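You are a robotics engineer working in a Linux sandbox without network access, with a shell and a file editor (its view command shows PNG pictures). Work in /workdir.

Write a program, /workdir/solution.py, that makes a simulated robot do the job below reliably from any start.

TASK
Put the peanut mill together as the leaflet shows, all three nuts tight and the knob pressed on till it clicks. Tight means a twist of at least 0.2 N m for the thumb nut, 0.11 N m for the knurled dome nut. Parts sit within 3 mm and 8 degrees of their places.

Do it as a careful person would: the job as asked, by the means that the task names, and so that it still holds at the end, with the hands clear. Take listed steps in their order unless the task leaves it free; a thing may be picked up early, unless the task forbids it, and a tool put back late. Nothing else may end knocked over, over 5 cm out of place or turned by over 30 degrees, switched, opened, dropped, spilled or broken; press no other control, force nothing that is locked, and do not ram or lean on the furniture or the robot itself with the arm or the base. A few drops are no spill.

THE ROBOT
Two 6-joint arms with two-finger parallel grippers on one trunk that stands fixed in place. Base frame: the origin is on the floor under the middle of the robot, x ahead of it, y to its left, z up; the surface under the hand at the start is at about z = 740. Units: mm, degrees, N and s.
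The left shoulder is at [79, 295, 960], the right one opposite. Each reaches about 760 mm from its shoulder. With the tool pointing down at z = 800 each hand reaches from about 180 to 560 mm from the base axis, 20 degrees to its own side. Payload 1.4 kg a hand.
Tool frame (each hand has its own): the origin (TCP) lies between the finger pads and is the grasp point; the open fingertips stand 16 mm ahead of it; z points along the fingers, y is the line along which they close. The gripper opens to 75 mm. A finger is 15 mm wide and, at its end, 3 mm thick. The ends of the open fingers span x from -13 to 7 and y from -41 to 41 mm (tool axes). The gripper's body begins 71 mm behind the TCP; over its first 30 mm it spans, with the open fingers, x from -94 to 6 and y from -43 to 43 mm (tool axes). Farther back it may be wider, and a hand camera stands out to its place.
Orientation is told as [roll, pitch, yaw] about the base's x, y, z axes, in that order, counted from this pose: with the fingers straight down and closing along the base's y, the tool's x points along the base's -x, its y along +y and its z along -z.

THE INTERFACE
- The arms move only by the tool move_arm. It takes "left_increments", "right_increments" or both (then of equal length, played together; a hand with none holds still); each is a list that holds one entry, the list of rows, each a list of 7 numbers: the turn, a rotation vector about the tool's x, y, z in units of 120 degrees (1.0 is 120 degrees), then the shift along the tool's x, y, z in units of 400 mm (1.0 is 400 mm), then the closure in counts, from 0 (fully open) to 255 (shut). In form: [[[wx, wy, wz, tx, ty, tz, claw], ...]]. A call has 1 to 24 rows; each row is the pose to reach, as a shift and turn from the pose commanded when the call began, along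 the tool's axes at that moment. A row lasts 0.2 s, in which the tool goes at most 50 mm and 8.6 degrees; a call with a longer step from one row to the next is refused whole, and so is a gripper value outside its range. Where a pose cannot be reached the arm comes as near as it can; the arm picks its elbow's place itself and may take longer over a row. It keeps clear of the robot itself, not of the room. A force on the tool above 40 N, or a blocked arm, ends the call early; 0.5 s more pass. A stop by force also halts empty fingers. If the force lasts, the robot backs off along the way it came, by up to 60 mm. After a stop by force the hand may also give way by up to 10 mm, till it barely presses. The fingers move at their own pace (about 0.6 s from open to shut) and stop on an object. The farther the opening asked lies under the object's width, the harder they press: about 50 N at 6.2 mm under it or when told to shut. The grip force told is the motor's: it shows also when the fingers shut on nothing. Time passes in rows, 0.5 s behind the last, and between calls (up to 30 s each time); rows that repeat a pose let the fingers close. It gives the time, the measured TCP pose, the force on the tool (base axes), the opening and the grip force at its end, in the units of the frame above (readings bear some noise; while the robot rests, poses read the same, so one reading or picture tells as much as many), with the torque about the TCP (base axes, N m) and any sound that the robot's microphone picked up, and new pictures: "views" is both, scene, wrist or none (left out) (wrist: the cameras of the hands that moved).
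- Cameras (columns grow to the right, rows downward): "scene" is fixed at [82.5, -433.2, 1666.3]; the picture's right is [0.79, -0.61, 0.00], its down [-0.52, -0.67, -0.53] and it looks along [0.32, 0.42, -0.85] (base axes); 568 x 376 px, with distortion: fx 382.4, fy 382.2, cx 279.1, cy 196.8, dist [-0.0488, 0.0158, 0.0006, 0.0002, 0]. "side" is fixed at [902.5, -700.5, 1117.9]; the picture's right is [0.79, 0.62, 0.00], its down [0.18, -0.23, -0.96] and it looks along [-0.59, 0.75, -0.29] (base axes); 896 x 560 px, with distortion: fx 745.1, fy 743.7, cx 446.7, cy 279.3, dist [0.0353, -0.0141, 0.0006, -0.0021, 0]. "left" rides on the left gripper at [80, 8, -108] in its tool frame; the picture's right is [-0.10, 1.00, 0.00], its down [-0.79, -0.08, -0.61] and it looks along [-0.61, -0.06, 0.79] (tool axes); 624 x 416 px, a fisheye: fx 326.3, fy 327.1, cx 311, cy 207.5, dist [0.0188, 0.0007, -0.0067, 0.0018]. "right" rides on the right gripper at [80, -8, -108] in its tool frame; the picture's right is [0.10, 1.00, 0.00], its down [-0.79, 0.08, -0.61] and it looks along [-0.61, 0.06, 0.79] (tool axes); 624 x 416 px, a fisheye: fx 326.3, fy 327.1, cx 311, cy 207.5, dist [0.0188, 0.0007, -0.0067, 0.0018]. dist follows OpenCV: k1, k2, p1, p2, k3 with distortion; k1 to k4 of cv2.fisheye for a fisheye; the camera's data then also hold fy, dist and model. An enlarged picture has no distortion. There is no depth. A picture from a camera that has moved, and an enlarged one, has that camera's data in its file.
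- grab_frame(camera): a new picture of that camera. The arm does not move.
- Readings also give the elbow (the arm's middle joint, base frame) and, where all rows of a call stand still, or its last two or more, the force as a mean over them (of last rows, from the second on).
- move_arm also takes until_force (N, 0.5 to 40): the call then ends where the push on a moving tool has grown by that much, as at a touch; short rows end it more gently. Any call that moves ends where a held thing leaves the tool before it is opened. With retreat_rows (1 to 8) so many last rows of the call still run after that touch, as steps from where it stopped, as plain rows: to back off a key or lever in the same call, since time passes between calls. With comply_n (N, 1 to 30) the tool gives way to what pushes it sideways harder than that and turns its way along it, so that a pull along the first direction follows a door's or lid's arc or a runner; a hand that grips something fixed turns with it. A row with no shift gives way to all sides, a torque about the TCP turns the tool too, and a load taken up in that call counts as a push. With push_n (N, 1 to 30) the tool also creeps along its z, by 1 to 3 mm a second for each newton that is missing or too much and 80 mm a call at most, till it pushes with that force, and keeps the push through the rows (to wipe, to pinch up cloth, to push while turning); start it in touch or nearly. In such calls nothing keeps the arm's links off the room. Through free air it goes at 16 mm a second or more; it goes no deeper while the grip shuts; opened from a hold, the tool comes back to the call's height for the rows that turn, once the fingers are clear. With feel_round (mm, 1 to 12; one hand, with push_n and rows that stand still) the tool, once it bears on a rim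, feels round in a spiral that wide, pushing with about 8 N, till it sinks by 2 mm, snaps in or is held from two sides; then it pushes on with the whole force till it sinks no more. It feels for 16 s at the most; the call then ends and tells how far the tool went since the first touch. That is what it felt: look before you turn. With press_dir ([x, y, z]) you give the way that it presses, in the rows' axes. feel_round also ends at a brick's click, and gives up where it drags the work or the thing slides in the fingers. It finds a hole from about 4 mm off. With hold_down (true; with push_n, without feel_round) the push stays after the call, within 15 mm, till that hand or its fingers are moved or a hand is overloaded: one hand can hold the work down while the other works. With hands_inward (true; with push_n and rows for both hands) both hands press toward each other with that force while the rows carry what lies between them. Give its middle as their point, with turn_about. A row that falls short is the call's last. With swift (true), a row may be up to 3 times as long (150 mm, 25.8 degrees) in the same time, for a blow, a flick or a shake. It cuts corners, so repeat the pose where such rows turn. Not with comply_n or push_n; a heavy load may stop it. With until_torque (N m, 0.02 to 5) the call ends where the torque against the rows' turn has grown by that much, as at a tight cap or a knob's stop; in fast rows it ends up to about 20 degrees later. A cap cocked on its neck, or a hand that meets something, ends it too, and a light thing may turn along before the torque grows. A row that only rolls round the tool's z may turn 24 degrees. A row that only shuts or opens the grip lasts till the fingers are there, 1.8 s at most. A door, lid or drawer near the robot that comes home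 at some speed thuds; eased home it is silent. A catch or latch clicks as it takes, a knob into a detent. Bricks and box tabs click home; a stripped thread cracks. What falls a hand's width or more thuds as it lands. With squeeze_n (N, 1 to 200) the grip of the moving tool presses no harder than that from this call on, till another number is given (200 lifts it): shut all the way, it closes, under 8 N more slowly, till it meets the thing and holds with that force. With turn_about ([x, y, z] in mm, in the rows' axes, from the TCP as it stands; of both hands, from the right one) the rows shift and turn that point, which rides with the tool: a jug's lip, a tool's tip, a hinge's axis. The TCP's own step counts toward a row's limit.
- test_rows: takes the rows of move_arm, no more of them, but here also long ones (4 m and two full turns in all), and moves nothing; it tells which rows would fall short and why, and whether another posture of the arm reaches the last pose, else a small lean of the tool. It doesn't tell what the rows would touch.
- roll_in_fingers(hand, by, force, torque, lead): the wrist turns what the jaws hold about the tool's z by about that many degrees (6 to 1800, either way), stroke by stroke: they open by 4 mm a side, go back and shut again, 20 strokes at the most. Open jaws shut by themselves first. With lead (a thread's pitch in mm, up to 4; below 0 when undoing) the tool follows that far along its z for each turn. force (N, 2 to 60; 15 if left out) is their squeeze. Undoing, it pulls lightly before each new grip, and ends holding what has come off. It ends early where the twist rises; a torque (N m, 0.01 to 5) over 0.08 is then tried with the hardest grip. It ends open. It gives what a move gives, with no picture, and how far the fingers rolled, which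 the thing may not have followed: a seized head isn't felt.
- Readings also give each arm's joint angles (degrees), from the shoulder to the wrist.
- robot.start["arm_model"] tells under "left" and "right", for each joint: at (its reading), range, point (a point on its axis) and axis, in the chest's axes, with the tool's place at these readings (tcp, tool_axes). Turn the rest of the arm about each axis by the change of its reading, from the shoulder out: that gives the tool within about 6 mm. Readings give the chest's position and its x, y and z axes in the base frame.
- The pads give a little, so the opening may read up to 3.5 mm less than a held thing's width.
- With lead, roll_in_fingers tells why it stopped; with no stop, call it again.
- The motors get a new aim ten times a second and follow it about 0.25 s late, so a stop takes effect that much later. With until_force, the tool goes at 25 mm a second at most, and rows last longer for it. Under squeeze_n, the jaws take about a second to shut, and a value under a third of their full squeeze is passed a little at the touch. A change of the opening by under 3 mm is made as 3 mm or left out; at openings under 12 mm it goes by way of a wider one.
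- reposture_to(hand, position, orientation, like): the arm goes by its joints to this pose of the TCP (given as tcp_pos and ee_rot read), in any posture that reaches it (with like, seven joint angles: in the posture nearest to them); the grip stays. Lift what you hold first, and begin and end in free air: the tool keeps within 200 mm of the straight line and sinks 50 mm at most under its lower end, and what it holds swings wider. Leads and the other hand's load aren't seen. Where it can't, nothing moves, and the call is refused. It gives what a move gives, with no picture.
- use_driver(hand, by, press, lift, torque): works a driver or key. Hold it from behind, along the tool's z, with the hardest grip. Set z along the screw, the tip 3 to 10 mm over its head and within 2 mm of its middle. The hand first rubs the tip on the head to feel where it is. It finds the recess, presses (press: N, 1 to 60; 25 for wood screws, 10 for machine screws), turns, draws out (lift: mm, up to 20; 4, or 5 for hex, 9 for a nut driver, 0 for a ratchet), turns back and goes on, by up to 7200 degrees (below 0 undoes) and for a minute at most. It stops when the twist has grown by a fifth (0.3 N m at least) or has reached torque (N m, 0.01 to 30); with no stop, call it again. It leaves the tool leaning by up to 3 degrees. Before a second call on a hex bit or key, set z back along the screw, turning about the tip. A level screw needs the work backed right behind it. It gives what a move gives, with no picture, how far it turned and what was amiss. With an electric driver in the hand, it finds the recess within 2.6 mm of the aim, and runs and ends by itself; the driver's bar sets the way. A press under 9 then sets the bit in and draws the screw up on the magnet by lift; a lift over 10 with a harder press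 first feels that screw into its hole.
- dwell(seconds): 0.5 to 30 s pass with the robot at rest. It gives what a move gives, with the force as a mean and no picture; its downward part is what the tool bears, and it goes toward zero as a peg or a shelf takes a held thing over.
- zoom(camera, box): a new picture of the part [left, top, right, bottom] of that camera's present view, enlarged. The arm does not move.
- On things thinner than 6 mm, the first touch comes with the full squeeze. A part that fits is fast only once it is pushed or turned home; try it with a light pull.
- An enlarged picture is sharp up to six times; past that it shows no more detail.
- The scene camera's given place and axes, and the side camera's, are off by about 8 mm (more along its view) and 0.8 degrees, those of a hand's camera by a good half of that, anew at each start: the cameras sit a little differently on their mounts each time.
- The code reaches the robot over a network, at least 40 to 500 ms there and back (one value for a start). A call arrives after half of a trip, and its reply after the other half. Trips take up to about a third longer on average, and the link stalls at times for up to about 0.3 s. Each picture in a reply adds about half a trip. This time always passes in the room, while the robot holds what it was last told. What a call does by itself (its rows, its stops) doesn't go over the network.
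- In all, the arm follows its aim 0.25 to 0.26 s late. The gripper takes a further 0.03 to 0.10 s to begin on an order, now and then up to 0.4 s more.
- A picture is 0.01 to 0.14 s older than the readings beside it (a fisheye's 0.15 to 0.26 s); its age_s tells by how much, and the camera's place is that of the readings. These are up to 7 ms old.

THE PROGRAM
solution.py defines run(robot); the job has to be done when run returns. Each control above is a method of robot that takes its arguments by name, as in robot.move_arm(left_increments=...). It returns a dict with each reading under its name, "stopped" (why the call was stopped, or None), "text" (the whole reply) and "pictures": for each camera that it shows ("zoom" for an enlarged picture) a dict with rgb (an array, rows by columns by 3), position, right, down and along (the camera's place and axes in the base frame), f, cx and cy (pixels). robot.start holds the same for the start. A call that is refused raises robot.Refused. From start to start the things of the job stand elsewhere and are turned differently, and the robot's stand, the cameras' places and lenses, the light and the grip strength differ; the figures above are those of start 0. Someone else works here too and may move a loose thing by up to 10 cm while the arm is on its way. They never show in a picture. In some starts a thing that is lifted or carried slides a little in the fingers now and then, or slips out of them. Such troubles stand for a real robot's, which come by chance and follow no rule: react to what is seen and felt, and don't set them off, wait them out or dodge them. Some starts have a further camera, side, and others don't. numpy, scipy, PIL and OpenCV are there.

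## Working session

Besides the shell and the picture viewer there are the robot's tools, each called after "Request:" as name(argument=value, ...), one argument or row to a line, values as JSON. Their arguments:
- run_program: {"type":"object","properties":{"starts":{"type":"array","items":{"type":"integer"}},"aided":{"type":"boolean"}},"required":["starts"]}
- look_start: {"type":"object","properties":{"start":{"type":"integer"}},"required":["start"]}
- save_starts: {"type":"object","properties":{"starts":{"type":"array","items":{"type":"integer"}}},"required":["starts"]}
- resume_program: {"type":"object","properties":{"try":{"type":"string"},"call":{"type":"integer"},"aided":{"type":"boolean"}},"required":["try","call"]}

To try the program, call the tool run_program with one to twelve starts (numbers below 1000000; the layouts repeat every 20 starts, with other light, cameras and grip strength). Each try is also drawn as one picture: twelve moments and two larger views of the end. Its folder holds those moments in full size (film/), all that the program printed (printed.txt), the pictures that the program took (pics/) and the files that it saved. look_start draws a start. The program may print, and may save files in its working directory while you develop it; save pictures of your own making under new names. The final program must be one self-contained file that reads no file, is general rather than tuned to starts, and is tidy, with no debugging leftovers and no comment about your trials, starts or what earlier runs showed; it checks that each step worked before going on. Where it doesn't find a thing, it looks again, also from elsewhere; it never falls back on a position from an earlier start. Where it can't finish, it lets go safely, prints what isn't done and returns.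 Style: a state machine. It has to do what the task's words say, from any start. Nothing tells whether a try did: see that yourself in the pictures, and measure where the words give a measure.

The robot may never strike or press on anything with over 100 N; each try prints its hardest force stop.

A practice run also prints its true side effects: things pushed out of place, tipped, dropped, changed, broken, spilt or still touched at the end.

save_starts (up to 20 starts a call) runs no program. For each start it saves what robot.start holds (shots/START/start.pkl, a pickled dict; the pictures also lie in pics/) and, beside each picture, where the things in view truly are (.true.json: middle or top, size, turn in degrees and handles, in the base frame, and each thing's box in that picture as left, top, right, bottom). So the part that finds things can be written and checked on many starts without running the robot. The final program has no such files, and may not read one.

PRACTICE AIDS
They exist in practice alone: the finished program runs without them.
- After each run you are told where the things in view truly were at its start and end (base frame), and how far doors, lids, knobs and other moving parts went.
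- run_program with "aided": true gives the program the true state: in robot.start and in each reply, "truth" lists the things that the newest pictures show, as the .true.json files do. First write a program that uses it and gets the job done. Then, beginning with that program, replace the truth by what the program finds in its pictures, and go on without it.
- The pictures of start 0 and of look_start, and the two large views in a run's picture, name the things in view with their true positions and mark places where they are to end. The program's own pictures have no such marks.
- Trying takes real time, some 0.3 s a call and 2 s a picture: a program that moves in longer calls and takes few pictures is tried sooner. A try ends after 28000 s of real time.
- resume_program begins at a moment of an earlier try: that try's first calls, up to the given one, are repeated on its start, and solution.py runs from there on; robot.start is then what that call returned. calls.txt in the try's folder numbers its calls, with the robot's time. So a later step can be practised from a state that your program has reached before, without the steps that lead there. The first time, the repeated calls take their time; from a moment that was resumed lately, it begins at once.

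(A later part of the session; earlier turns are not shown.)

```bash
cd /workdir/dev; cat src/e_arm.py src/c_parts.py; sed -n 1,95p src/h_plan.py
```

```text
# ----------------------------------------------------------------------------
# The arms: kinematics, the errors of their readings, and plain motions.
# ----------------------------------------------------------------------------

DOWN = np.diag([-1.0, 1.0, -1.0])
UPPER, FORE, FORE_BEND, WRIST = 264.0, np.hypot(245, 60), np.arctan2(60, 245), 74.0
HAND = np.array([44.0, 0.0, 166.3])
JOINTS_LOW = np.array([-100, -45, 24, -84, -82, -114]) * DEG
JOINTS_HIGH = np.array([100, 110, 160, 84, 82, 114]) * DEG
# What is known beforehand of an arm's errors: lean (2) and shift (3) of its foot, joint offsets (6), sag (3).
ERROR_MEAN = np.r_[np.array([0.2, -0.7]) * DEG, 0, 0, 1, np.array([0, 0.4, 0, 0, 0, 0, 0.3, 0.3, 0.8]) * DEG]
ERROR_SIGMA = np.r_[np.array([0.15, 0.25]) * DEG, 12, 4, 5, np.array([0.7, 0.6, 0.7, 3, 3, 3, 0.3, 0.5, 0.5]) * DEG]
STIFFNESS = np.array([80.0, 80, 80, 12, 12, 12])  # of the joints, N m per radian
GIVE = 98.0  # how far an aim may lie beyond the tool
FULL_OPENING = 75.0


class Trouble(Exception):
    """Something did not go as planned."""


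def tool_axes(yaw, tilt):
    """The tool, leaning forward by `tilt` about the line along which the fingers close."""
    return rz(yaw) @ ry(-tilt) @ DOWN


def camera_pose(picture):
    R = Rotation.from_matrix(np.array([picture["right"], picture["down"], picture["along"]]).T)
    return pose(R.as_matrix(), picture["position"])


def eased(count):
    """Fractions of a way that start and end gently, at most 1 / count apart."""
    steps = np.r_[0.3, 0.7, np.ones(max(int(np.ceil(count - 1.8)), 0)), 0.6, 0.2] if count > 1 else np.ones(1)
    return np.cumsum(steps) / steps.sum()


class Arm:
    """One arm. `read` and `command` are poses as the motors count them; all others are true poses."""

    def __init__(self, robot, name):
        self.robot, self.name, self.side = robot, name, 1 if name == "left" else -1
        self.shoulder = np.array([60.0, 300.0 * self.side, 960.0])
        self.prior = ERROR_MEAN * np.r_[self.side, np.ones(len(ERROR_MEAN) - 1)]
        self.errors, self.bias = self.prior.copy(), np.eye(4)
        self.clicked = False
        self.note(robot.start)
        self.command, self.claw, self.trim = self.read.copy(), 0.0, np.zeros(6)
        self.lens = robot.start["pictures"][name]
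        self.told_mount = inv(self.read) @ camera_pose(self.lens)
        self.mount = self.told_mount.copy()
        self.hold = self.held = self.grip = None

    def note(self, reply):
        turn = Rotation.from_euler("xyz", reply[self.name + "_ee_rot"], degrees=True)
        self.read = pose(turn.as_matrix() @ DOWN, reply[self.name + "_tcp_pos"])
        self.opening, self.squeeze = reply[self.name + "_opening"], reply[self.name + "_grasp_force"]
        self.clicked |= "snap" in reply["text"] or "click" in reply["text"]
        self.reply = reply

    def links(self, q):
        """The elbow's place, and the poses of the wrist and the tool."""
        A = rz(q[0])
        elbow = self.shoulder + 20 * A[:, 0] + A @ ry(q[1])[:, 2] * UPPER
        wrist = pose(A @ ry(q[1] + q[2] + q[3]), elbow + A @ ry(q[1] + q[2] - FORE_BEND)[:, 2] * FORE)
        R = wrist[:3, :3] @ rx(q[4]) @ rz(q[5])
        return elbow, wrist, pose(R, apply(wrist, WRIST * UP) + R @ HAND)

    def solve(self, T):
        """Joint angles for a pose; beyond reach, the elbow comes out straight."""
        w = T[:3, 3] - T[:3, :3] @ HAND - self.shoulder
        M = rz(-heading(w)) @ T[:3, :3]
        pitch = np.arctan2(M[0, 2], M[2, 2]) % (2 * np.pi)
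        r, z = norm(w[:2]) - 20 - WRIST * np.sin(pitch), w[2] - WRIST * np.cos(pitch)
        bend = np.arccos(np.clip((r * r + z * z - UPPER ** 2 - FORE ** 2) / (2 * UPPER * FORE), -1, 1))
        lean = np.arctan2(r, z) - np.arctan2(FORE * np.sin(bend), UPPER + FORE * np.cos(bend))
        return np.array([heading(w), lean, bend + FORE_BEND, pitch - lean - bend - FORE_BEND,
                         -np.arcsin(np.clip(M[1, 2], -1, 1)), np.arctan2(M[1, 0], M[1, 1])])

    def foot(self, errors):
        return self.bias @ shifted(about(self.shoulder, rx(errors[0]) @ ry(errors[1])), errors[2:5])

    def joint_errors(self, q, errors):
        upper, fore, hand = np.sin([q[1], q[1] + q[2] - FORE_BEND, q[1] + q[2] + q[3]])
        return errors[5:11] + np.r_[0, errors[11:] * [upper + 0.6 * fore, fore, hand], 0, 0]

    def pose_at(self, q, errors=None):
        errors = self.errors if errors is None else errors
        return self.foot(errors) @ self.links(q + self.joint_errors(q, errors))[2]

    def joints_for(self, T):
        q = self.solve(inv(self.foot(self.errors)) @ T)
        return q - self.joint_errors(q - self.joint_errors(q, self.errors), self.errors)

    def slack(self, T):
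        """How far the joints stay from their limits at a pose; below zero it is out of reach."""
        q = self.joints_for(T)
        return min((q - JOINTS_LOW).min(), (JOINTS_HIGH - q).min())

    @property
    def q(self):
        return self.solve(self.read)

    @property
    def T(self):
        return self.pose_at(self.q)

    @property
    def gripping(self):
        """Whether the shut fingers bear on something that is as wide as it should be."""
        return self.hold.narrowest - 5 < self.opening < self.hold.width + 3 and (self.hold.inside or self.squeeze > 0.5)

    def seen_at(self, T):
        """Takes note of where a picture shows the tool to be."""
        self.bias = rigid(T @ inv(self.T) @ self.bias)

    def aim(self, q, force=0.0):
        """The command with which the soft joints bear the load, and exert a force, while they stand at q."""
        if (force := force + UP * (WEIGHTS.get(self.held.kind, 0.0) if self.held else 0.0)).any():
            levers = np.array([self.links(q + nudge)[2][:3, 3] for nudge in 1e-3 * np.eye(6)]) - self.links(q)[2][:3, 3]
            q = q + levers @ force / STIFFNESS
        T, (turn, shift) = self.links(q)[2], self.trim.reshape(2, 3) @ rz(q[0]).T
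        return pose(rot(turn) @ T[:3, :3], T[:3, 3] + shift)

    def bearing(self, goal, force=0.0):
        return self.aim(self.joints_for(goal), force)

    def strength(self, goal):
        """The hardest downward force before the arm counts as blocked."""
        return 20 * GIVE / gap(self.bearing(goal, -20 * UP), self.links(self.joints_for(goal))[2])[0]

    def play(self, aims, **options):
        """Sends a row for each aim. Returns whether a torque that was asked for ended it."""
        for first in range(0, len(aims), 24):
            steps = [inv(self.command) @ T for T in aims[first:first + 24]]
            rows = [np.r_[rotvec(D[:3, :3]) / (120 * DEG), D[:3, 3] / 400, self.claw].tolist() for D in steps]
            self.note(self.robot.move_arm(**{self.name + "_increments": [rows]}, **options))
            self.command = aims[first + len(rows) - 1]
            stop = self.reply["stopped"] or ("out of reach" if "out of reach" in self.reply["text"] else None)
            if stop:
                self.command, self.trim = self.read.copy(), np.zeros(6)
                if "until_torque" in options and "torque" in stop:
                    return True
                raise Trouble(f"the {self.name} arm stopped: {stop}")
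        return False

    def follow(self, poses, **options):
        return self.play([self.bearing(T) for T in poses], **options)

    def glide(self, end, step):
        distance, angle = gap(self.command, end)
        self.play([blend(self.command, end, t) for t in eased(max(distance / step, angle / (6 * DEG)))] + [end])

    def line(self, goal, step=20.0):
        """Goes straight to a pose, by at most `step` mm a row."""
        self.glide(self.bearing(goal), step)

    def relax(self):
        """Stops pushing and pulling."""
        self.trim = np.zeros(6)
        self.glide(self.read, 8.0)

    def sweep(self, route, step):
        """Goes by its joints through the postures of a route."""
        aims, here = [], self.solve(self.command)
        for there in (self.solve(self.aim(q)) for q in route):
            probes = [self.links(q)[2] for q in np.linspace(here, there, 13)]
            distance, angle = np.max([gap(A, B) for A, B in zip(probes, probes[1:])], axis=0)
            count = max(12 * distance / step, 12 * angle / (8 * DEG), np.abs(there - here).max() / (8 * DEG))
            aims += [self.links(here + (there - here) * t)[2] for t in eased(count)]
            here = there
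        self.play(aims)

    def miss(self, goal):
        """The turn and shift that are still missing to a pose."""
        T = self.T
        return np.r_[rotvec(goal[:3, :3] @ T[:3, :3].T), goal[:3, 3] - T[:3, 3]]

    def make_up(self, miss, height=True):
        """Aims beyond the goal by what friction and weight hold the tool back. Tiny misses are mere chance."""
        limit = np.r_[[4 * DEG] * 3, 10, 8, 14] if self.held else np.r_[[1.5 * DEG] * 3, 6, 6, 8]
        local = (miss.reshape(2, 3) @ rz(self.q[0])).ravel()
        local[np.abs(local) < [0.25 * DEG, 0.25 * DEG, 0.15 * DEG, 0.25, 0.25, 0.25]] = 0
        self.trim = np.clip(self.trim + local * [0.7, 0.7, 0.7, 0.75, 0.75, 0.75 * height], -limit, limit)

    def settle(self, goal, across=0.6, height=1.3, angle=0.7 * DEG, step=20.0, tries=6):
        """Goes straight to a pose and corrects till the readings show the tool there."""
        for _ in range(tries):
            self.line(goal, step)
            miss = self.miss(goal)
            if norm(miss[3:5]) < across and abs(miss[5]) < height and norm(miss[:3]) < angle:
                return
            self.make_up(miss, abs(miss[5]) > 0.6 * height)

    def jaws(self, opening, squeeze=200):
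        self.claw = 255 * (1 - min(opening, FULL_OPENING) / FULL_OPENING)
        self.play([self.command] * 2, squeeze_n=squeeze)
# ----------------------------------------------------------------------------
# The parts.
# ----------------------------------------------------------------------------

SOFT = None
POST_X = 75.0
POSTS = (-POST_X, POST_X)
PIN_X = 68.3
BOARD = Slab(-110, 110, 280, 12, 0, 9)
POST = [(0, 14), (11, 14, SOFT), (8.2, 19, SOFT), (8.2, 68.5), (7, 70, SOFT), (3.8, 70, SOFT), (3.8, 115, SOFT), (3, 116), (0, 116)]
WEIGHTS = {"cup": 0.2, "deck": 3.3, "ring": 1.0, "shaft": 0.8, "hopper": 1.6, "nut": 0.5, "lid": 0.3, "crank": 0.7, "dome": 0.5}
SHAPES = {
    "stand": Shape([Slab(-100, 100, 110, 14.2, 1, 13.7)] + [Lathe(POST, x) for x in POSTS], [Bore(0, 26.6, 10, 13.7)], 2.0),
    "cup": Shape([Lathe([(0, 0), (26, 0.4), (26, 53.6), (24.1, 53.6), (24, 2, SOFT), (0, 2)])], pitch=2.0, clear=True),
    "deck": Shape([Slab(-89.8, 89.8, 55.6, 12, 0.4, 10.4), Slab(-89.8, 89.8, 55.6, 12, 10.4, 19.8)]
                  + [Lathe([(0, 19), (11.9, 19, SOFT), (11.9, 24), (0, 24)], x) for x in POSTS],
                  [Bore(0, 21, 10, 19.8), Bore(0, 4.5, 0, 10)] + [Bore(x, 4.5, 0, 24) for x in POSTS], 2.0),
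    "ring": Shape([Lathe([(14, 0), (20, 0.5), (20, 18.8), (19.1, 20), (14.5, 20), (14, 19, SOFT)])]),
    "shaft": Shape([Lathe([(0, 0), (3.9, 0), (3.9, 10, SOFT), (12.2, 10.5), (5.9, 30, SOFT), (3.95, 30, SOFT), (3.95, 109), (2.95, 109, SOFT), (2.95, 121), (0, 121)])]),
    "auger": Shape([Lathe([(4.6, 0.2), (7, 0.2), (7, 29.8), (4.6, 29.8)]), Coil(8, 2, 6.5, 2, 28)], pitch=0.8),
    "seal": Shape([Lathe([(20.8, 0.5), (27.15, 0.5), (27.15, 3.5), (20.8, 3.5)])], pitch=1.6),
    "hopper": Shape([Lathe([(21, 0), (27, 0), (27, 10, SOFT), (30.1, 26.8, SOFT), (30.1, 50.6), (27.7, 50.6), (28, 26, SOFT)]),
                     Slab(22, 89.2, 25.9, 6.3, 0, 5.1), Slab(-89.2, -22, 25.9, 6.3, 0, 5.1)], [Bore(x, 4.5, 0, 5.1) for x in POSTS], 2.0),
    "nut": Shape([Lathe([(4, 0), (9, 0), (9, 4.8, SOFT), (13.55, 4.8), (13.55, 13.8), (12.6, 15), (4.75, 15)])], pitch=1.0),
    "lid": Shape([Lathe([(4.5, 0), (27, 0), (27, 6.5, SOFT), (30, 6.5), (30, 9.8), (11, 9.8), (11, 24), (4.4, 24)])], pitch=1.6),
    "spacer": Shape([Lathe([(4.4, 0.4), (10.05, 0.4), (10.05, 4.6), (4.4, 4.6)])], pitch=0.8),
    "crank": Shape([Lathe([(0, 0), (10.9, 0), (10.9, 12.1), (0, 12.1)]), Slab(6, 77, 12, 0.5, 0, 5),
                    Lathe([(0, 4), (4, 4, SOFT), (4, 22.6), (0, 22.6)], PIN_X)], [Bore(0, 3.9, 0, 12.1, True)], 1.0),
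    "dome": Shape([Lathe([(0, 12), (3.5, 12, SOFT), (3.5, 0), (12.2, 0), (12.2, 11.2), (10.1, 15.2), (5.5, 17.2, SOFT), (0, 18)])], pitch=1.0),
    "knob": Shape([Lathe([(0, 18), (4, 18, SOFT), (4, 0), (10, 0), (13.65, 26, SOFT), (11.1, 34.6), (6, 36.4, SOFT), (0, 37)])], pitch=1.0),
    "left board": Shape([BOARD, Slab(-8, 18, 26, 1, 8, 19, 20), Slab(-74, -50, 60, 1, 8, 18, -85)], pitch=4.0),
    "right board": Shape([BOARD, Slab(-23.5, -16.5, 26, 1, 8, 18, -105)] + [Slab(x, x + 7.5, 30, 1, 8, 18, -60) for x in (10, 66.5)], pitch=4.0),
}
# ----------------------------------------------------------------------------
# Where the parts go, and how to hold them.
# ----------------------------------------------------------------------------


@dataclass
class Seat:
    """A part's place on its base. The lifts are heights over that place."""

    base: str
    z: float
    entry: float  # the lift at which a close fit begins
    rest: float = 0.0  # the lift at which the hand lets go
    clear: float = 0.0  # the lift that clears the shaft, if that is more than the entry
    x: float = 0.0
    keyed: bool = False  # whether it has to line up with the stand
    loose: float = 0.0  # the lift at which it stays till it is fastened

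    @property
    def hover(self):
        return max(self.entry, self.clear) + 14


SEATS = {
    "cup": Seat("stand", 10.5, 3.3),
    "deck": Seat("stand", 70, 46, keyed=True),
    "ring": Seat("deck", 10, 10, rest=1.5),
    "shaft": Seat("deck", 0, 10, clear=30),
    "auger": Seat("shaft", 28, 93),
    "seal": Seat("ring", 10, 10, rest=3, clear=101),
    "hopper": Seat("stand", 94, 22, clear=97, keyed=True),
    "left nut": Seat("stand", 99.5, 16.5, rest=8, x=POST_X, loose=8),
    "right nut": Seat("stand", 99.5, 16.5, rest=8, x=-POST_X, loose=8),
    "lid": Seat("shaft", 69, 52),
    "spacer": Seat("shaft", 93, 28, rest=3),
    "crank": Seat("shaft", 98, 23),
    "dome": Seat("shaft", 111.2, 9.8, rest=6.3, loose=6),
    "knob": Seat("crank", 5, 17.6, rest=4, x=PIN_X, loose=1.5),
}
REVERSIBLE = ("ring", "auger", "seal", "spacer")


@dataclass
class Hold:
    """The fingers close on a part at `height` on its axis, with the point `pad` (tool x and z)."""

    width: float
    height: float
    pad: tuple
    x: float = 0.0
    squeeze: float = 200.0
    inside: bool = False
    shut: float = 0.0
    roll: float = 0.0  # degrees by which that axis is laid over about the part's x axis
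    spins: range = range(0, 360, 15)

    @property
    def point(self):
        return np.array([self.x, 0, self.height])

    def tool(self, spin, tilt):
        """The tool's pose in the part's frame."""
        R = rx(self.roll * DEG) @ tool_axes(spin, tilt)
        return pose(R, self.point - R @ [self.pad[0], 0, self.pad[1]])

    @property
    def narrowest(self):
        return min(self.shut or self.width, self.width)

    def opening(self, spare):
        return self.width - spare if self.inside else min(self.width + spare, FULL_OPENING)


HOLDS = {
    "post": Hold(16.4, 46, (-2, 3)),
    "pin": Hold(8, 12.5, (0.5, 8)),
    "cup": Hold(52, 38, (-2, 3), squeeze=20),
    "deck": Hold(34, 17.8, (2, 12), inside=True, shut=60),
    "ring": Hold(40, 16.5, (1.5, 11)),
    "shaft": Hold(8, 80, (-2, 3)),
    "auger": Hold(20, 19.5, (-2, 9)),
    "seal": Hold(54.3, 2, (4, 12.5), shut=35),
    "hopper": Hold(60.2, 40, (-2, 3)),
    "nut": Hold(27, 10.5, (1, 10.5)),
    "lid": Hold(22, 19.5, (1, 10.5)),
    "spacer": Hold(20, 3, (3, 12)),
    "crank": Hold(21.8, 9, (1.5, 11)),
    "dome": Hold(24.4, 8.5, (1.5, 11.5)),
    "knob": Hold(27.3, 26, (0, 7)),
}
ALONG = range(0, 360, 180)
OTHER_HOLDS = {
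    "deck": [Hold(55.6, 12, (1, 10), spins=ALONG)],
    "shaft": [Hold(8, 55, (2, 11))],
    "hopper": [Hold(60.2, 28, (0, 7))],
```

```bash
cd /workdir/dev; sed -n 95,265p src/h_plan.py; cat cl.sh; cat x_log.py
```

```text
    "hopper": [Hold(60.2, 28, (0, 7))],
    "lid": [Hold(60, 9, (2, 11))],
    "crank": [Hold(5, 2.5, (1, 11), x=30, roll=roll, spins=ALONG) for roll in (90, -90)] + [Hold(12, 4, (2, 12), x=30, spins=ALONG)],
}


def design_pose(scene, thing):
    """Where a fitted part is if all parts under it sit just as they should."""
    if thing is scene.stand:
        return thing.T
    seat = SEATS[thing.name]
    return pose(upright(thing.T)[:3, :3], apply(design_pose(scene, scene.things[seat.base]), [seat.x, 0, seat.z + thing.lift]))


def seat_pose(scene, thing, lift=0.0, spin=0.0):
    """A part's pose over its seat: upright, and in line with the spot where the fit begins."""
    seat = SEATS[thing.name]
    mouth = apply(scene.things[seat.base].T, [seat.x, 0, seat.z + seat.entry])
    return pose(rz(heading(scene.stand.T[:, 0]) + spin), mouth + UP * (lift - seat.entry))


def backed(T, distance, hold=None):
    """A tool pose, drawn back from what it holds."""
    return shifted(T, distance * (0.6 * UP if hold and hold.inside else -T[:3, 2]))


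def comfort(arm, *poses):
    """From 0 at the joints' limits to 1 well inside them; below 0 out of reach."""
    return min(min(arm.slack(T) for T in poses) / (35 * DEG), 1.0)


@dataclass
class Grasp:
    score: float
    arm: Arm
    hold: Hold
    tool: np.ndarray  # in the part's frame
    opening: float
    spin: float = 0.0  # of the part on its seat
    rest: float = 0.0
    stopover: np.ndarray = None  # the pose in which to set the part down if it cannot go to its seat at once


def pick_room(scene, arm, hold, goal, obstacles):
    """The best opening with which to reach round a part, and the gap that is left."""
    shut = scene.clearance(arm, goal, obstacles, hold.narrowest - 0.15 * (hold.width - hold.narrowest))

    def least(spare):
        gaps = [scene.clearance(arm, backed(goal, d, hold), obstacles, hold.opening(spare)) - d / 15 for d in (0, 12, 25, 45)]
        return min(*gaps, shut, spare / 4)

    return max((round(least(spare), 1), hold.opening(spare)) for spare in (16, 10, 6)) if shut > 0.4 else (shut, 0.0)


def fits_round(thing, hold, tool):
    fingers = carried(tool, gripper_balls(round(hold.width + 3)))
    return hold.inside or (thing.shape.distance(fingers[:, :3]) - fingers[:, 3]).min() > 0.3


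def pick_options(scene, thing, T, hold, steepest):
    """All ways to take a part at pose T, with the tool at most `steepest` degrees off the hold's axis, best first."""
    tilts = (30, 35, 40, 45) if hold.inside else [*range(-165, 20, 15), *range(20, 51, 5), *range(60, 181, 10)]
    obstacles, options = scene.bodies(thing) + scene.furniture, []
    for arm, tilt, spin in product(scene.arms, [t for t in tilts if abs(t) <= steepest], hold.spins):
        goal = T @ hold.tool(spin * DEG, tilt * DEG)
        if goal[2, 2] < -0.5 and (ease := comfort(arm, goal)) > 0:
            ease = min(ease, comfort(arm, backed(goal, 45, hold), shifted(goal, 30 * UP)))
            if ease > 0:
                across = max(-arm.side * goal[1, 3] - 50, 0)
                awkward = abs(tilt - 35) / 25 + 0.5 * abs(arm.joints_for(goal)[5]) + abs(goal[2, 1]) + across / 30
                options.append((3 * ease - awkward, arm, goal))
    for score, arm, goal in best_first(options):
        for rise in (0, 2, 3.5) if fits_round(thing, hold, inv(T) @ goal) else ():
            least, opening = pick_room(scene, arm, hold, shifted(goal, rise * UP), obstacles)
            if least > 0.4:
                yield Grasp(score + least - rise, arm, hold, inv(T) @ shifted(goal, rise * UP), opening)
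                break


def plan_seating(scene, thing, grasp):
    """Fills in the best way to bring a part that is held so to its seat. Returns whether there is one."""
    arm, hold, seat = grasp.arm, grasp.hold, SEATS[thing.name]
    obstacles, options = scene.bodies(thing) + scene.furniture, []
    for spin in np.arange(0, 360, 180 if seat.keyed else 15) * DEG:
        top, bottom = (seat_pose(scene, thing, lift, spin) @ grasp.tool for lift in (seat.hover + 10, seat.rest))
        if (ease := comfort(arm, top)) > 0.15 and (ease := min(ease, comfort(arm, bottom, backed(bottom, 45, hold)))) > 0.15:
            options.append((4 * ease - abs(arm.joints_for(top)[5]), spin, bottom))
    for (score, spin, bottom), drop in product(best_first(options)[:5], np.arange(0, max(seat.entry - seat.rest - 45, 1), 8)):
        if scene.clearance(arm, shifted(bottom, UP * (drop + 3)), obstacles, hold.opening(10)) > 1.5 + 5 * (drop > 0):
            grasp.score, grasp.spin, grasp.rest = grasp.score + score - drop / 10, spin, seat.rest + drop
            return True
    return False


def direct_grasps(scene, thing, T):
    """Grasps that take a part from pose T to its seat."""
    holds = [hold for hold in (HOLDS[thing.kind], *OTHER_HOLDS.get(thing.kind, ())) if not hold.roll]
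    for hold in holds:
        found = False
        for grasp in pick_options(scene, thing, T, hold, 100):
            if plan_seating(scene, thing, grasp):
                found = True
                yield grasp
        if found:
            return


def free_spots(scene, arm, thing):
    """The three best level places with room round them that an arm reaches well."""
    rims, spots = np.vstack([apply(T, shape.rim) for shape, T in scene.bodies(thing)]), []
    for point in shift_grid((100, 400, 0), 25) + scene.between_boards - [20, 0, 0]:
        edge = min(BOARD.flat_distance(apply(inv(board.T), point)) for board in scene.boards)
        point[2] += 9 * (edge < 0)
        over = (rims - point)[rims[:, 2] > point[2] + 2]
        space = min(abs(edge) + 15, (norm(over[:, :2], axis=1) - over[:, 2] / 2).min())
        spots.append((min(space - thing.shape.radius, 55) - abs(norm((point - arm.shoulder)[:2]) - 390) / 5, point))
    return [point for _, point in best_first(spots)[:3]]


def stopovers(scene, thing, grasp, spots, lean):
    """Poses at a lean, best first, in which a part that is held so can be let go just over the table."""
    arm, obstacles, options = grasp.arm, scene.bodies(thing) + scene.furniture, []
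    for spin in np.array([0, np.pi]) - heading(grasp.tool[:, 1]) if thing.shape.round else [0.0]:
        T = resting(thing.shape, rx(lean * DEG) @ rz(spin), np.zeros(3), 1.0)
        fingers = carried(T @ grasp.tool, gripper_balls(round(grasp.hold.opening(8))))
        drop = max(1.2 - (fingers[:, 2] - fingers[:, 3]).min(), 0)
        for spot, yaw in product(spots, np.arange(0, 360, 15) * DEG) if drop < 3 else ():
            place = pose(rz(yaw), spot + drop * UP) @ T
            goal = place @ grasp.tool
            if (ease := comfort(arm, goal, backed(goal, 45, grasp.hold), shifted(goal, 35 * UP))) > 0.1:
                options.append((4 * ease - 0.5 * abs(arm.joints_for(goal)[5]) - drop, place))
    for _, place in best_first(options):
        if scene.clearance(arm, place @ grasp.tool, obstacles, grasp.hold.opening(8), loaded=False) > 0.8:
            yield place


def resting_place(scene, thing, grasp):
    """A pose in which to put a held part back on the table."""
    spots = free_spots(scene, grasp.arm, thing)
    for lean in (95, 75, 55) if thing.kind == "shaft" else (0, 25, -25, 45, -45, 90, -90, 180):
        for place in stopovers(scene, thing, grasp, spots, lean):
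            return place
    raise Trouble(f"there is no room to set the {thing.name} down")


def plan_stopover(scene, thing):
    """A grasp that sets a part down so that it falls upright, or failing that, lays it on its side."""
    spots = {arm: free_spots(scene, arm, thing) for arm in scene.arms}
    grasps = best_first((grasp.score, grasp) for hold in (HOLDS[thing.kind], *OTHER_HOLDS.get(thing.kind, ()))
                        for grasp in pick_options(scene, thing, thing.T, hold, 180))
    leans = [0, 25, -25, 45, -45] + [90, -90, 97] * int(thing.shape.round or thing.T[2, 2] < -0.5)
    for lean, (_, grasp) in product(leans, grasps):
        for place in islice(stopovers(scene, thing, grasp, spots[grasp.arm], lean), 8):
            if abs(lean) < 50 or not thing.shape.round or any(direct_grasps(scene, thing, place)):
                grasp.stopover = place
                return grasp
    raise Trouble(f"no hand can take the {thing.name}")


def plan_grasp(scene, thing, attempt=0):
    """The best grasp that takes a part from where it lies to its seat, or else a step toward it.

    Each further attempt gets another one.
    """
    flipped = thing.T @ about(thing.shape.middle, rx(np.pi))
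    poses = [T for T in (thing.T, flipped) if T[2, 2] > -0.3] if thing.kind in REVERSIBLE else [thing.T]
    plans = [(grasp.score, grasp, T) for T in poses for grasp in islice(direct_grasps(scene, thing, T), 30)]
    if not plans:
        return plan_stopover(scene, thing)
    _, grasp, thing.T = best_first(plans)[4 * attempt % len(plans)]
    return grasp
#!/bin/bash
# cl.sh RUN START FROM TO [n] : calls (or notes only)
f=/workdir/runs/0$1_start$2/calls.log
if [ "$5" = n ]; then awk -v a=$3 -v b=$4 '$1=="#" && $2>=a && $2<=b' $f | grep -v " stand 0\|FASTEN\| DONE \|== CHECK\|== INSERT" | sed -E 's/gauge .* ([a-z]{3}[.0-9]+) bias \[[^]]*\] [0-9.]+/g \1/'
else awk -v a=$3 -v b=$4 '$1!="#" && $1>=a && $1<=b' $f; fi | sed -E 's/  */ /g; s/\[ /[/g; s/, /,/g; s/; the commanded pose is now the measured one//g' | cut -c1-200
import zlib
_run=run; STOP=globals().get('STOP'); SAVE=globals().get('SAVE',0)
def tr(t): return brief(TAP.truth.get(t.name))
def att(T): return f"lean {angle_between(T[:3,2],UP)/DEG:.0f} yaw {heading(T[:,0])/DEG:.0f}"
def pack(v):
    p=dict(v.picture); p['rgb']=cv2.imencode('.jpg',p['rgb'],[1,95])[1]
    return dict(pic=p,T=v.frame.T,mount=v.mount,masked=not v.hands,hands=[([k for k in range(80) if k in OPEN and gripper_shape(k) is h][0],f.T) for h,f in v.hands])
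OPEN=set()
@after(globals(),'snap')
def _(r,sc,*a,**k): OPEN.update(round(x.opening) for x in sc.arms); r.T0=r.frame.T.copy()
def dump(name,views,**k):
    V=[dict(pack(v),T=v.T0) for v in views]
    pickle.dump(dict(views=V,truth=TAP.truth,things={n:t.T for n,t in JOB.scene.things.items()},**k),open(f'{TAP.n:04d}_{name}.pkl','wb'))
def save():
    sc=JOB.scene; g=JOB.grasp
    pickle.dump(dict(n=TAP.n,truth=TAP.truth,things={n:{k:v for k,v in vars(t).items() if k!='shape'} for n,t in sc.things.items()},
      arms=[{k:(v.name if isinstance(v,Thing) else vars(v) if isinstance(v,Hold) else v) for k,v in vars(a).items() if k not in('robot','reply','lens')} for a in sc.arms],lens=[{**a.lens,'rgb':None} for a in sc.arms],
      job=(JOB.calibrated,JOB.positioned,JOB.aligned),grasp=g and {**vars(g),'arm':g.arm.name,'hold':vars(g.hold)}),open(f'state_{TAP.n}.pkl','wb'))
for _s in State:
    if _s.name in('DONE','CHOOSE'): continue
    def _w(self,f=getattr(Job,_s.name.lower()),n=_s.name):
        if STOP and STOP(self,n): raise SystemExit
        note('==',n,self.part and self.part.name,'t',round(TAP.time),'cpu',round(time.process_time())); save()
        try: return f(self)
        except self.troubles as e: note('TROUBLE',e); print(TAP.n,end=' '); raise
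    setattr(Job,_s.name.lower(),_w)
@after(globals(),'survey')
def _(r,sc,a,*x): dump('survey_'+a.name,r.views)
@after(globals(),'measure')
def _(r,views,kind,point,others):
    m=apply(r[1],SHAPES[kind].middle); c=[t for t in TAP.truth.values() if NAMES.get(t['name'])==kind]; t=min(c,key=lambda t:norm(t['centre']-m),default=None)
    note('measure',kind,round(r[0],2),m.round(),att(r[1]),'|',brief(t)); dump('measure_'+kind,views,kind=kind,point=point,result=r)
@after(globals(),'plan_grasp')
def _(g,sc,t,*x): note('plan',t.name,g.arm.name,'score',round(g.score,1),'open',g.opening,'tilt',round(angle_between(g.tool[:3,2],-UP)/DEG),'q',(g.arm.joints_for(t.T@g.tool)/DEG).round(),'rest',g.rest,'' if g.stopover is None else 'STOPOVER '+att(g.stopover))
@after(globals(),'locate_stand')
def _(r,sc,*a,**k): note('stand',round(agreement(TAP.matches),2),sc.stand.T[:2,3],att(sc.stand.T),'|',tr(sc.stand))
@after(Sighting,'__init__')
def _(r,s,*a): note('sighting',round(s.agreement,2),s.stand_pose()[:3,3])
@after(globals(),'grip_on')
def _(r,a,h,n,*x):
    if not x: note('grip',n,a.opening)
@after(Job,'fasten')
def _(r,j): t=[p for p in j.parts if p.done][-1]; note('DONE',t.name,tr(t))
def load(robot,run,n):
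    S=pickle.load(open(f'/workdir/runs/{run}/state_{n}.pkl','rb')); TAP.n=n; TAP.truth={**S['truth'],**TAP.truth}
    TAP.start={**robot.start,'pictures':{h:{**l,'rgb':np.zeros((416,624,3),np.uint8)} for h,l in zip(('left','right'),S['lens'])}}
    job=Job(TAP); sc=job.scene; job.calibrated,job.positioned,job.aligned=S['job']
    for name,d in S['things'].items(): vars(sc.things[name]).update(d)
    for a,d in zip(sc.arms,S['arms']): vars(a).update(d); a.held=a.held and sc.things[a.held]; a.hold=a.hold and Hold(**a.hold)
    if g:=S['grasp']: job.grasp=Grasp(**{**g,'arm':sc.arms[g['arm']=='right'],'hold':Hold(**g['hold'])})
    if sc.boards[1].T is not None: sc.charted()
    if MOCK: robot.adopt(sc,S['truth'])
    return job
def run(robot):
    global JOB
    try:
        Tap(robot); R=globals().get('RESUME',{}).get(START); JOB=load(robot,*R) if R else Job(TAP); JOB.run()
    except SystemExit: pass
    except Exception: print(''.join(traceback.format_exc().splitlines(True)[-7:]))
    import resource; print('calls',TAP.n,'cpu',round(time.process_time()),'MB',resource.getrusage(0).ru_maxrss//1024)
if MOCK:
    ERROR_MEAN[:]=0; STIFFNESS*=3
    def _near(kind,p): return min([t['T'] for t in TAP.r.things if t['kind']==kind],key=lambda T:norm(T[:3,3]-p))
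    def calibrate_camera(*a): pass
    def calibrate_arms(arms,S): return _near('stand',0)
    def stand_near(v,p,r): return 0.5,_near('stand',0)
    def information(*a): return np.eye(6)
    def find_board(v,b,s): b.T=_near(b.name,0)
    def suspects(sc,c,t): return [apply(_near(t.kind,[500,300*(1 if 'left' in t.name else -1),740]),t.shape.middle)]
    def measure(v,kind,p,*a): return 0.9,_near(kind,p)
    def search(views,shape,poses,*a,**k):
        T=poses[len(poses)//2]; return [(1,_near('crank',0) if shape is SHAPES['crank'] and len(poses)>50 else T)]
```

```bash
cd /workdir/runs; for s in 81 84 95 98 80 87; do echo "== $s"; grep -n "seal" 024_start$s/notes.log | head -8 | cut -c1-170; done
```

```text
== 81
15:# 85 measure seal 0.99 [428. 437. 758.] lean 0 yaw -2 | [425, 437, 760] yaw -90 tilt 0 z [758, 762]
111:# 468 == PICK seal t 945 cpu 125
112:# 468 plan seal left score 9.1 open 70.3 tilt 35 q [ 25.  27. 130. -10.  14.  19.] rest 3 
113:# 472 close seal 0.99 [427.14 436.69 759.59] [425, 437, 760] yaw -90 tilt 0 z [758, 762]
114:# 477 grip seal 35.2
115:# 478 == INSERT seal t 974 cpu 130
133:# 570 TROUBLE the seal does not go onto its seat
134:# 570 == RECOVER seal t 1233 cpu 139
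== 84
15:# 84 measure seal 0.99 [426. 239. 759.] lean 0 yaw -0 | [425, 237, 760] yaw -90 tilt 0 z [758, 762]
123:# 491 == PICK seal t 949 cpu 165
124:# 491 plan seal left score 9.2 open 70.3 tilt 35 q [-11.  24. 136. -14.  -6. -11.] rest 3 
125:# 495 close seal 0.99 [424.58 240.14 759.63] [425, 237, 760] yaw -90 tilt 0 z [758, 762]
126:# 501 grip seal 35.2
127:# 502 == INSERT seal t 976 cpu 171
143:# 591 TROUBLE the seal does not go onto its seat
144:# 591 == RECOVER seal t 1175 cpu 180
== 95
15:# 84 measure seal 0.99 [473. 394. 760.] lean 0 yaw 0 | [475, 387, 760] yaw -90 tilt 0 z [758, 762]
111:# 466 == PICK seal t 890 cpu 123
112:# 466 plan seal left score 8.9 open 70.3 tilt 35 q [ 15.  33. 120.  -7.  11.   9.] rest 3 
113:# 470 close seal 0.99 [472.19 392.32 759.65] [475, 387, 760] yaw -90 tilt 0 z [758, 762]
114:# 475 grip seal 35.2
115:# 476 == INSERT seal t 917 cpu 128
131:# 567 TROUBLE the seal does not go onto its seat
132:# 567 == RECOVER seal t 1128 cpu 137
== 98
15:# 85 measure seal 0.99 [485. 339. 760.] lean 0 yaw -7 | [475, 337, 760] yaw -90 tilt 0 z [758, 762]
107:# 433 == PICK seal t 757 cpu 123
108:# 433 plan seal left score 9.5 open 70.3 tilt 35 q [  7.  34. 118.  -2.   8.   8.] rest 3 
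109:# 438 close seal 0.99 [486.15 338.91 759.42] [475, 337, 760] yaw -90 tilt 0 z [758, 762]
110:# 445 grip seal 35.3
111:# 446 == INSERT seal t 786 cpu 127
128:# 530 TROUBLE the seal does not go onto its seat
129:# 530 == RECOVER seal t 982 cpu 136
== 80
15:# 84 measure seal 1.0 [363. 390. 759.] lean 0 yaw 0 | [375, 387, 760] yaw -90 tilt 0 z [758, 762]
111:# 455 == PICK seal t 745 cpu 146
112:# 455 plan seal left score 7.7 open 70.3 tilt 35 q [ 21.  16. 148. -19.  13.  17.] rest 3 
113:# 459 close seal 0.99 [363.36 389.4  759.48] [375, 387, 760] yaw -90 tilt 0 z [758, 762]
114:# 464 grip seal 35.0
115:# 465 == INSERT seal t 768 cpu 150
133:# 572 TROUBLE the seal does not go onto its seat
134:# 572 == RECOVER seal t 1006 cpu 159
== 87
15:# 85 measure seal 1.0 [386. 292. 760.] lean 0 yaw -31 | [375, 287, 760] yaw -90 tilt 0 z [758, 762]
120:# 490 == PICK seal t 907 cpu 165
121:# 490 plan seal left score 7.2 open 70.3 tilt 40 q [ -1.  16. 155. -30.   1.  -2.] rest 3 
122:# 495 close seal 0.99 [386.46 292.45 759.54] [375, 287, 760] yaw -90 tilt 0 z [758, 762]
123:# 503 grip seal 33.8
124:# 504 == INSERT seal t 944 cpu 170
131:# 538 == CHECK seal t 997 cpu 175
133:# 540 seated seal True 0.99 [ 0.27 -0.3  -0.01] [0.03 0.32] [409, -16, 832] yaw -138 tilt 0 z [830, 834]
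```

```bash
cd /workdir/dev; ./cl.sh 24 81 478 570 n | head -70; ./cl.sh 24 81 500 520 | cut -c1-160
```

```text
# 486 g aug.80 rel [0.05 0.31 125.29] lean [-0.51 0.46] yaw 60.1 [408,48,959] yaw -124 tilt 1 z [956,961]
# 490 g sea.92 rel [0.43 0.57 120.39] lean [-0.66 -0.94] yaw 57.2 [409,48,952] yaw -124 tilt 0 z [949,954]
# 494 g sea.97 rel [0.88 -2.45 19.72] lean [0.37 0.97] yaw 62.6 [410,45,852] yaw -124 tilt 1 z [849,854]
# 495 step aim 16.0 at [1. -0.5 17.9] trim [-0.8 -0.4 -0.3] [0.2 0.1 0. ]
# 496 step aim 13.0 at [0.1 -0.2 14.1] trim [-0.8 -0.4 -0.3] [0.2 0.1 0. ]
# 498 g sea.97 rel [1.43 0.48 13.65] lean [0.02 0.24] yaw 66.6 [411,48,846] yaw -124 tilt 0 z [844,848]
# 499 step aim 11.5 at [-0.3 0.3 11.6] trim [-0.5 -0.4 -0.3] [0.2 0.1 0. ]
# 500 step aim 9.0 at [0.3 -0.7 10.9] trim [-0.5 -0.4 -0.3] [0.2 0.1 0. ]
# 504 feel aim 8.2 at [-0.2 0.2 9.4] trim [-1.6 0.4 -0.3] [0. 0.3 0. ]
# 504 feel True 9.4
# 505 step aim 5.7 at [1.2 -0.6 9.5] trim [-1.6 0.4 -0.3] [0. 0.3 0. ]
# 510 feel aim 7.4 at [0.2 0.6 9. ] trim [-2.8 0.3 -0.3] [0. 0.7 0. ]
# 510 feel False 9.0
# 514 g sea.97 rel [-0.67 0.67 15.34] lean [0.83 -0.65] yaw 72.6 [408,48,847] yaw -124 tilt 1 z [845,850]
# 515 step aim 15.1 at [0.6 0.1 15. ] trim [-0.8 -0.4 2. ] [0. -0.2 0. ]
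# 516 step aim 12.5 at [0.1 0.4 12.6] trim [-0.8 -0.7 2. ] [0. -0.2 0. ]
# 518 g sea.97 rel [0.11 0.05 12.74] lean [0.15 -0.15] yaw 78.1 [409,48,845] yaw -124 tilt 0 z [842,847]
# 519 step aim 11.0 at [-0.1 -0.1 12.4] trim [-0.8 -0.7 2. ] [0. -0.2 0. ]
# 520 step aim 8.5 at [0.6 -0.5 12. ] trim [-1.3 -0.7 2. ] [0. -0. 0.]
# 521 step aim 6.0 at [0.8 -0.8 10.1] trim [-2.1 -0.7 2. ] [0. 0.3 0. ]
# 522 step aim 3.5 at [0.9 -1.7 10. ] trim [-2.1 -0.7 2. ] [0. 0.3 0. ]
# 527 feel aim 5.0 at [-1. 0.1 8.9] trim [-3.7 0.3 2. ] [0. 0.7 0.2]
# 527 feel False 8.9
# 531 g sea.97 rel [0.51 0.45 18.52] lean [0.23 -0.33] yaw 84.3 [410,48,851] yaw -124 tilt 0 z [848,853]
# 532 step aim 14.9 at [1.2 0.2 19. ] trim [-1.4 -0.3 3.5] [0. -0.1 -0.1]
# 533 step aim 11.9 at [0.3 0.5 16.6] trim [-1.4 -0.7 3.5] [0. -0.1 -0.1]
# 534 step aim 8.9 at [0.6 -0.2 14. ] trim [-1.9 -0.7 3.5] [0. -0.1 -0.1]
# 535 step aim 7.2 at [0. 0.7 11.6] trim [-1.5 -1.1 3.5] [0. -0.1 -0.1]
# 537 g sea.97 rel [0.43 0.27 11.56] lean [-0.11 -0. ] yaw 90.0 [409,48,843] yaw -124 tilt 0 z [841,846]
# 538 step aim 6.5 at [0.3 -0.3 11. ] trim [-1.8 -1.1 3.5] [0. 0.1 -0.1]
# 539 step aim 4.0 at [0.5 -0.6 10.2] trim [-1.8 -1.1 3.5] [0. 0.1 -0.1]
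# 544 feel aim 4.7 at [-0.6 0.6 9. ] trim [-2. 0.1 3.5] [0. 0.6 0. ]
# 544 feel False 9.0
# 548 g sea.96 rel [-0.44 0.21 17.75] lean [0.31 -0.19] yaw -84.1 [408,48,850] yaw -124 tilt 0 z [848,852]
# 549 step aim 15.0 at [0.3 -0.1 18.3] trim [-0.5 0.1 3.5] [0. -0.2 0. ]
# 550 step aim 12.0 at [1.3 -0.1 17. ] trim [-1.3 -0.4 3.5] [0. 0.1 0. ]
# 551 step aim 9.0 at [-0.4 -0.3 13.4] trim [-1.3 -0.1 3.5] [0. 0.3 0. ]
# 553 g sea.97 rel [0.09 -0.18 13.29] lean [-0.13 0.15] yaw -78.3 [409,47,845] yaw -124 tilt 0 z [843,847]
# 554 step aim 7.5 at [-1.2 0.3 10.8] trim [-0.5 0.3 3.5] [0. 0.1 0. ]
# 555 step aim 7.5 at [-0.9 0.7 10.5] trim [0.3 0.3 3.5] [0. -0.2 0. ]
# 556 step aim 7.5 at [0.7 -0.1 11.3] trim [-0.1 -0. 3.5] [0. -0.2 0. ]
# 557 step aim 7.1 at [0.7 -0.1 11.3] trim [-0.6 -0.3 3.5] [0. -0.2 0. ]
# 558 step aim 6.7 at [0.9 -0.8 11.3] trim [-1.4 -0.3 3.5] [0. 0.1 0. ]
# 559 step aim 4.2 at [1.5 -1.6 10.6] trim [-1.4 -0.3 3.5] [0. 0.1 0. ]
# 560 step aim 1.7 at [2.9 -2.5 10.4] trim [-1.4 -0.3 3.5] [0. 0.1 0. ]
# 564 feel aim 3.3 at [-0.3 0.1 8.9] trim [-2.1 -0.3 3.5] [0. 0.5 0. ]
# 564 feel True 8.9
# 565 step aim 0.8 at [0.7 -0.9 9.2] trim [-2.1 -0.3 3.5] [0. 0.5 0. ]
# 570 feel aim 2.7 at [-0.6 0.4 8.4] trim [-3.2 -0.1 3.5] [0. 1. 0.]
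# 570 feel False 8.4
# 570 TROUBLE the seal does not go onto its seat
# 570 == RECOVER seal t 1233 cpu 139
500 1012.6 l lower>step>line 2 [405.3,40.4,859.3] [-2.6,-36.7,-31.3] F [-0.5,0.4,0.2] M [-0.01,0.04,-0.03] 52.8 55.9 
501 1018.5 l insert>run>feel 24 [407.3,39.2,859.3] [-2.1,-37.1,-31.6] F [-0.3,0.0,0.6] M [0.0,-0.03,-0.02] 52.8 55.8 
502 1024.3 l insert>run>feel 24 [403.3,41.0,858.1] [-2.2,-36.3,-31.5] F [-0.8,0.9,0.5] M [0.01,-0.03,-0.02] 52.8 56.2 
503 1030.2 l insert>run>feel 24 [404.9,40.9,858.1] [-2.3,-36.6,-31.5] F [-0.9,-0.3,1.3] M [-0.05,-0.04,-0.03] 52.8 55.7 
504 1036.0 l insert>run>feel 24 [404.9,41.2,857.7] [-2.5,-36.3,-31.4] F [-0.3,0.4,2.0] M [0.0,-0.01,-0.01] 52.8 56.4 
505 1038.0 l lower>step>line 5 [406.2,40.4,857.9] [-2.5,-36.8,-31.4] F [-0.1,1.4,2.7] M [0.02,0.01,-0.02] 52.8 56.1 
506 1043.8 l insert>run>feel 24 [406.5,40.3,858.1] [-2.4,-37.1,-31.3] F [0.3,0.0,1.5] M [0.05,0.02,-0.03] 52.8 56.1 
507 1049.6 l insert>run>feel 24 [405.0,40.9,858.0] [-2.2,-36.6,-31.3] F [0.2,-0.3,1.5] M [-0.05,0.0,0.03] 52.8 55.9 
508 1055.4 l insert>run>feel 24 [404.6,41.1,857.8] [-2.4,-36.5,-31.2] F [-0.8,1.5,0.9] M [0.01,0.02,0.02] 52.8 56.3 
509 1061.2 l insert>run>feel 24 [405.0,40.0,857.4] [-2.6,-36.4,-31.3] F [-0.9,1.1,1.9] M [0.03,0.0,-0.01] 52.8 56.5 
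510 1067.0 l insert>run>feel 24 [405.1,41.6,857.3] [-2.2,-36.7,-31.5] F [-1.0,-0.2,1.8] M [-0.03,-0.05,-0.02] 52.8 56.3 
511 1069.2 l approach>settle>line 6 [402.8,43.3,863.2] [-2.2,-35.6,-31.5] F [0.5,0.2,0.2] M [-0.02,0.05,0.02] 52.8 55.8 
512 1070.6 l approach>settle>line 2 [404.3,42.2,864.5] [-2.2,-35.9,-31.5] F [0.6,0.1,1.0] M [0.02,-0.02,-0.03] 52.8 56.5 
515 1074.5 l approach>step>line 2 [405.8,41.6,863.9] [-2.3,-36.6,-31.4] F [1.9,-1.4,0.6] M [0.01,-0.02,0.0] 52.8 55.9 
516 1075.8 l approach>step>line 2 [405.3,41.9,861.5] [-2.3,-36.8,-31.4] F [0.9,-0.3,-0.6] M [0.0,-0.01,-0.02] 52.8 56.1 
519 1079.5 l approach>step>line 2 [405.2,41.8,860.9] [-2.3,-37.0,-31.3] F [0.8,-0.7,0.8] M [0.05,0.0,0.03] 52.8 56.3 
520 1080.9 l lower>step>line 2 [405.9,41.4,860.5] [-2.4,-37.2,-31.3] F [-0.3,-0.9,0.4] M [0.04,0.02,-0.01] 52.8 55.7 
```

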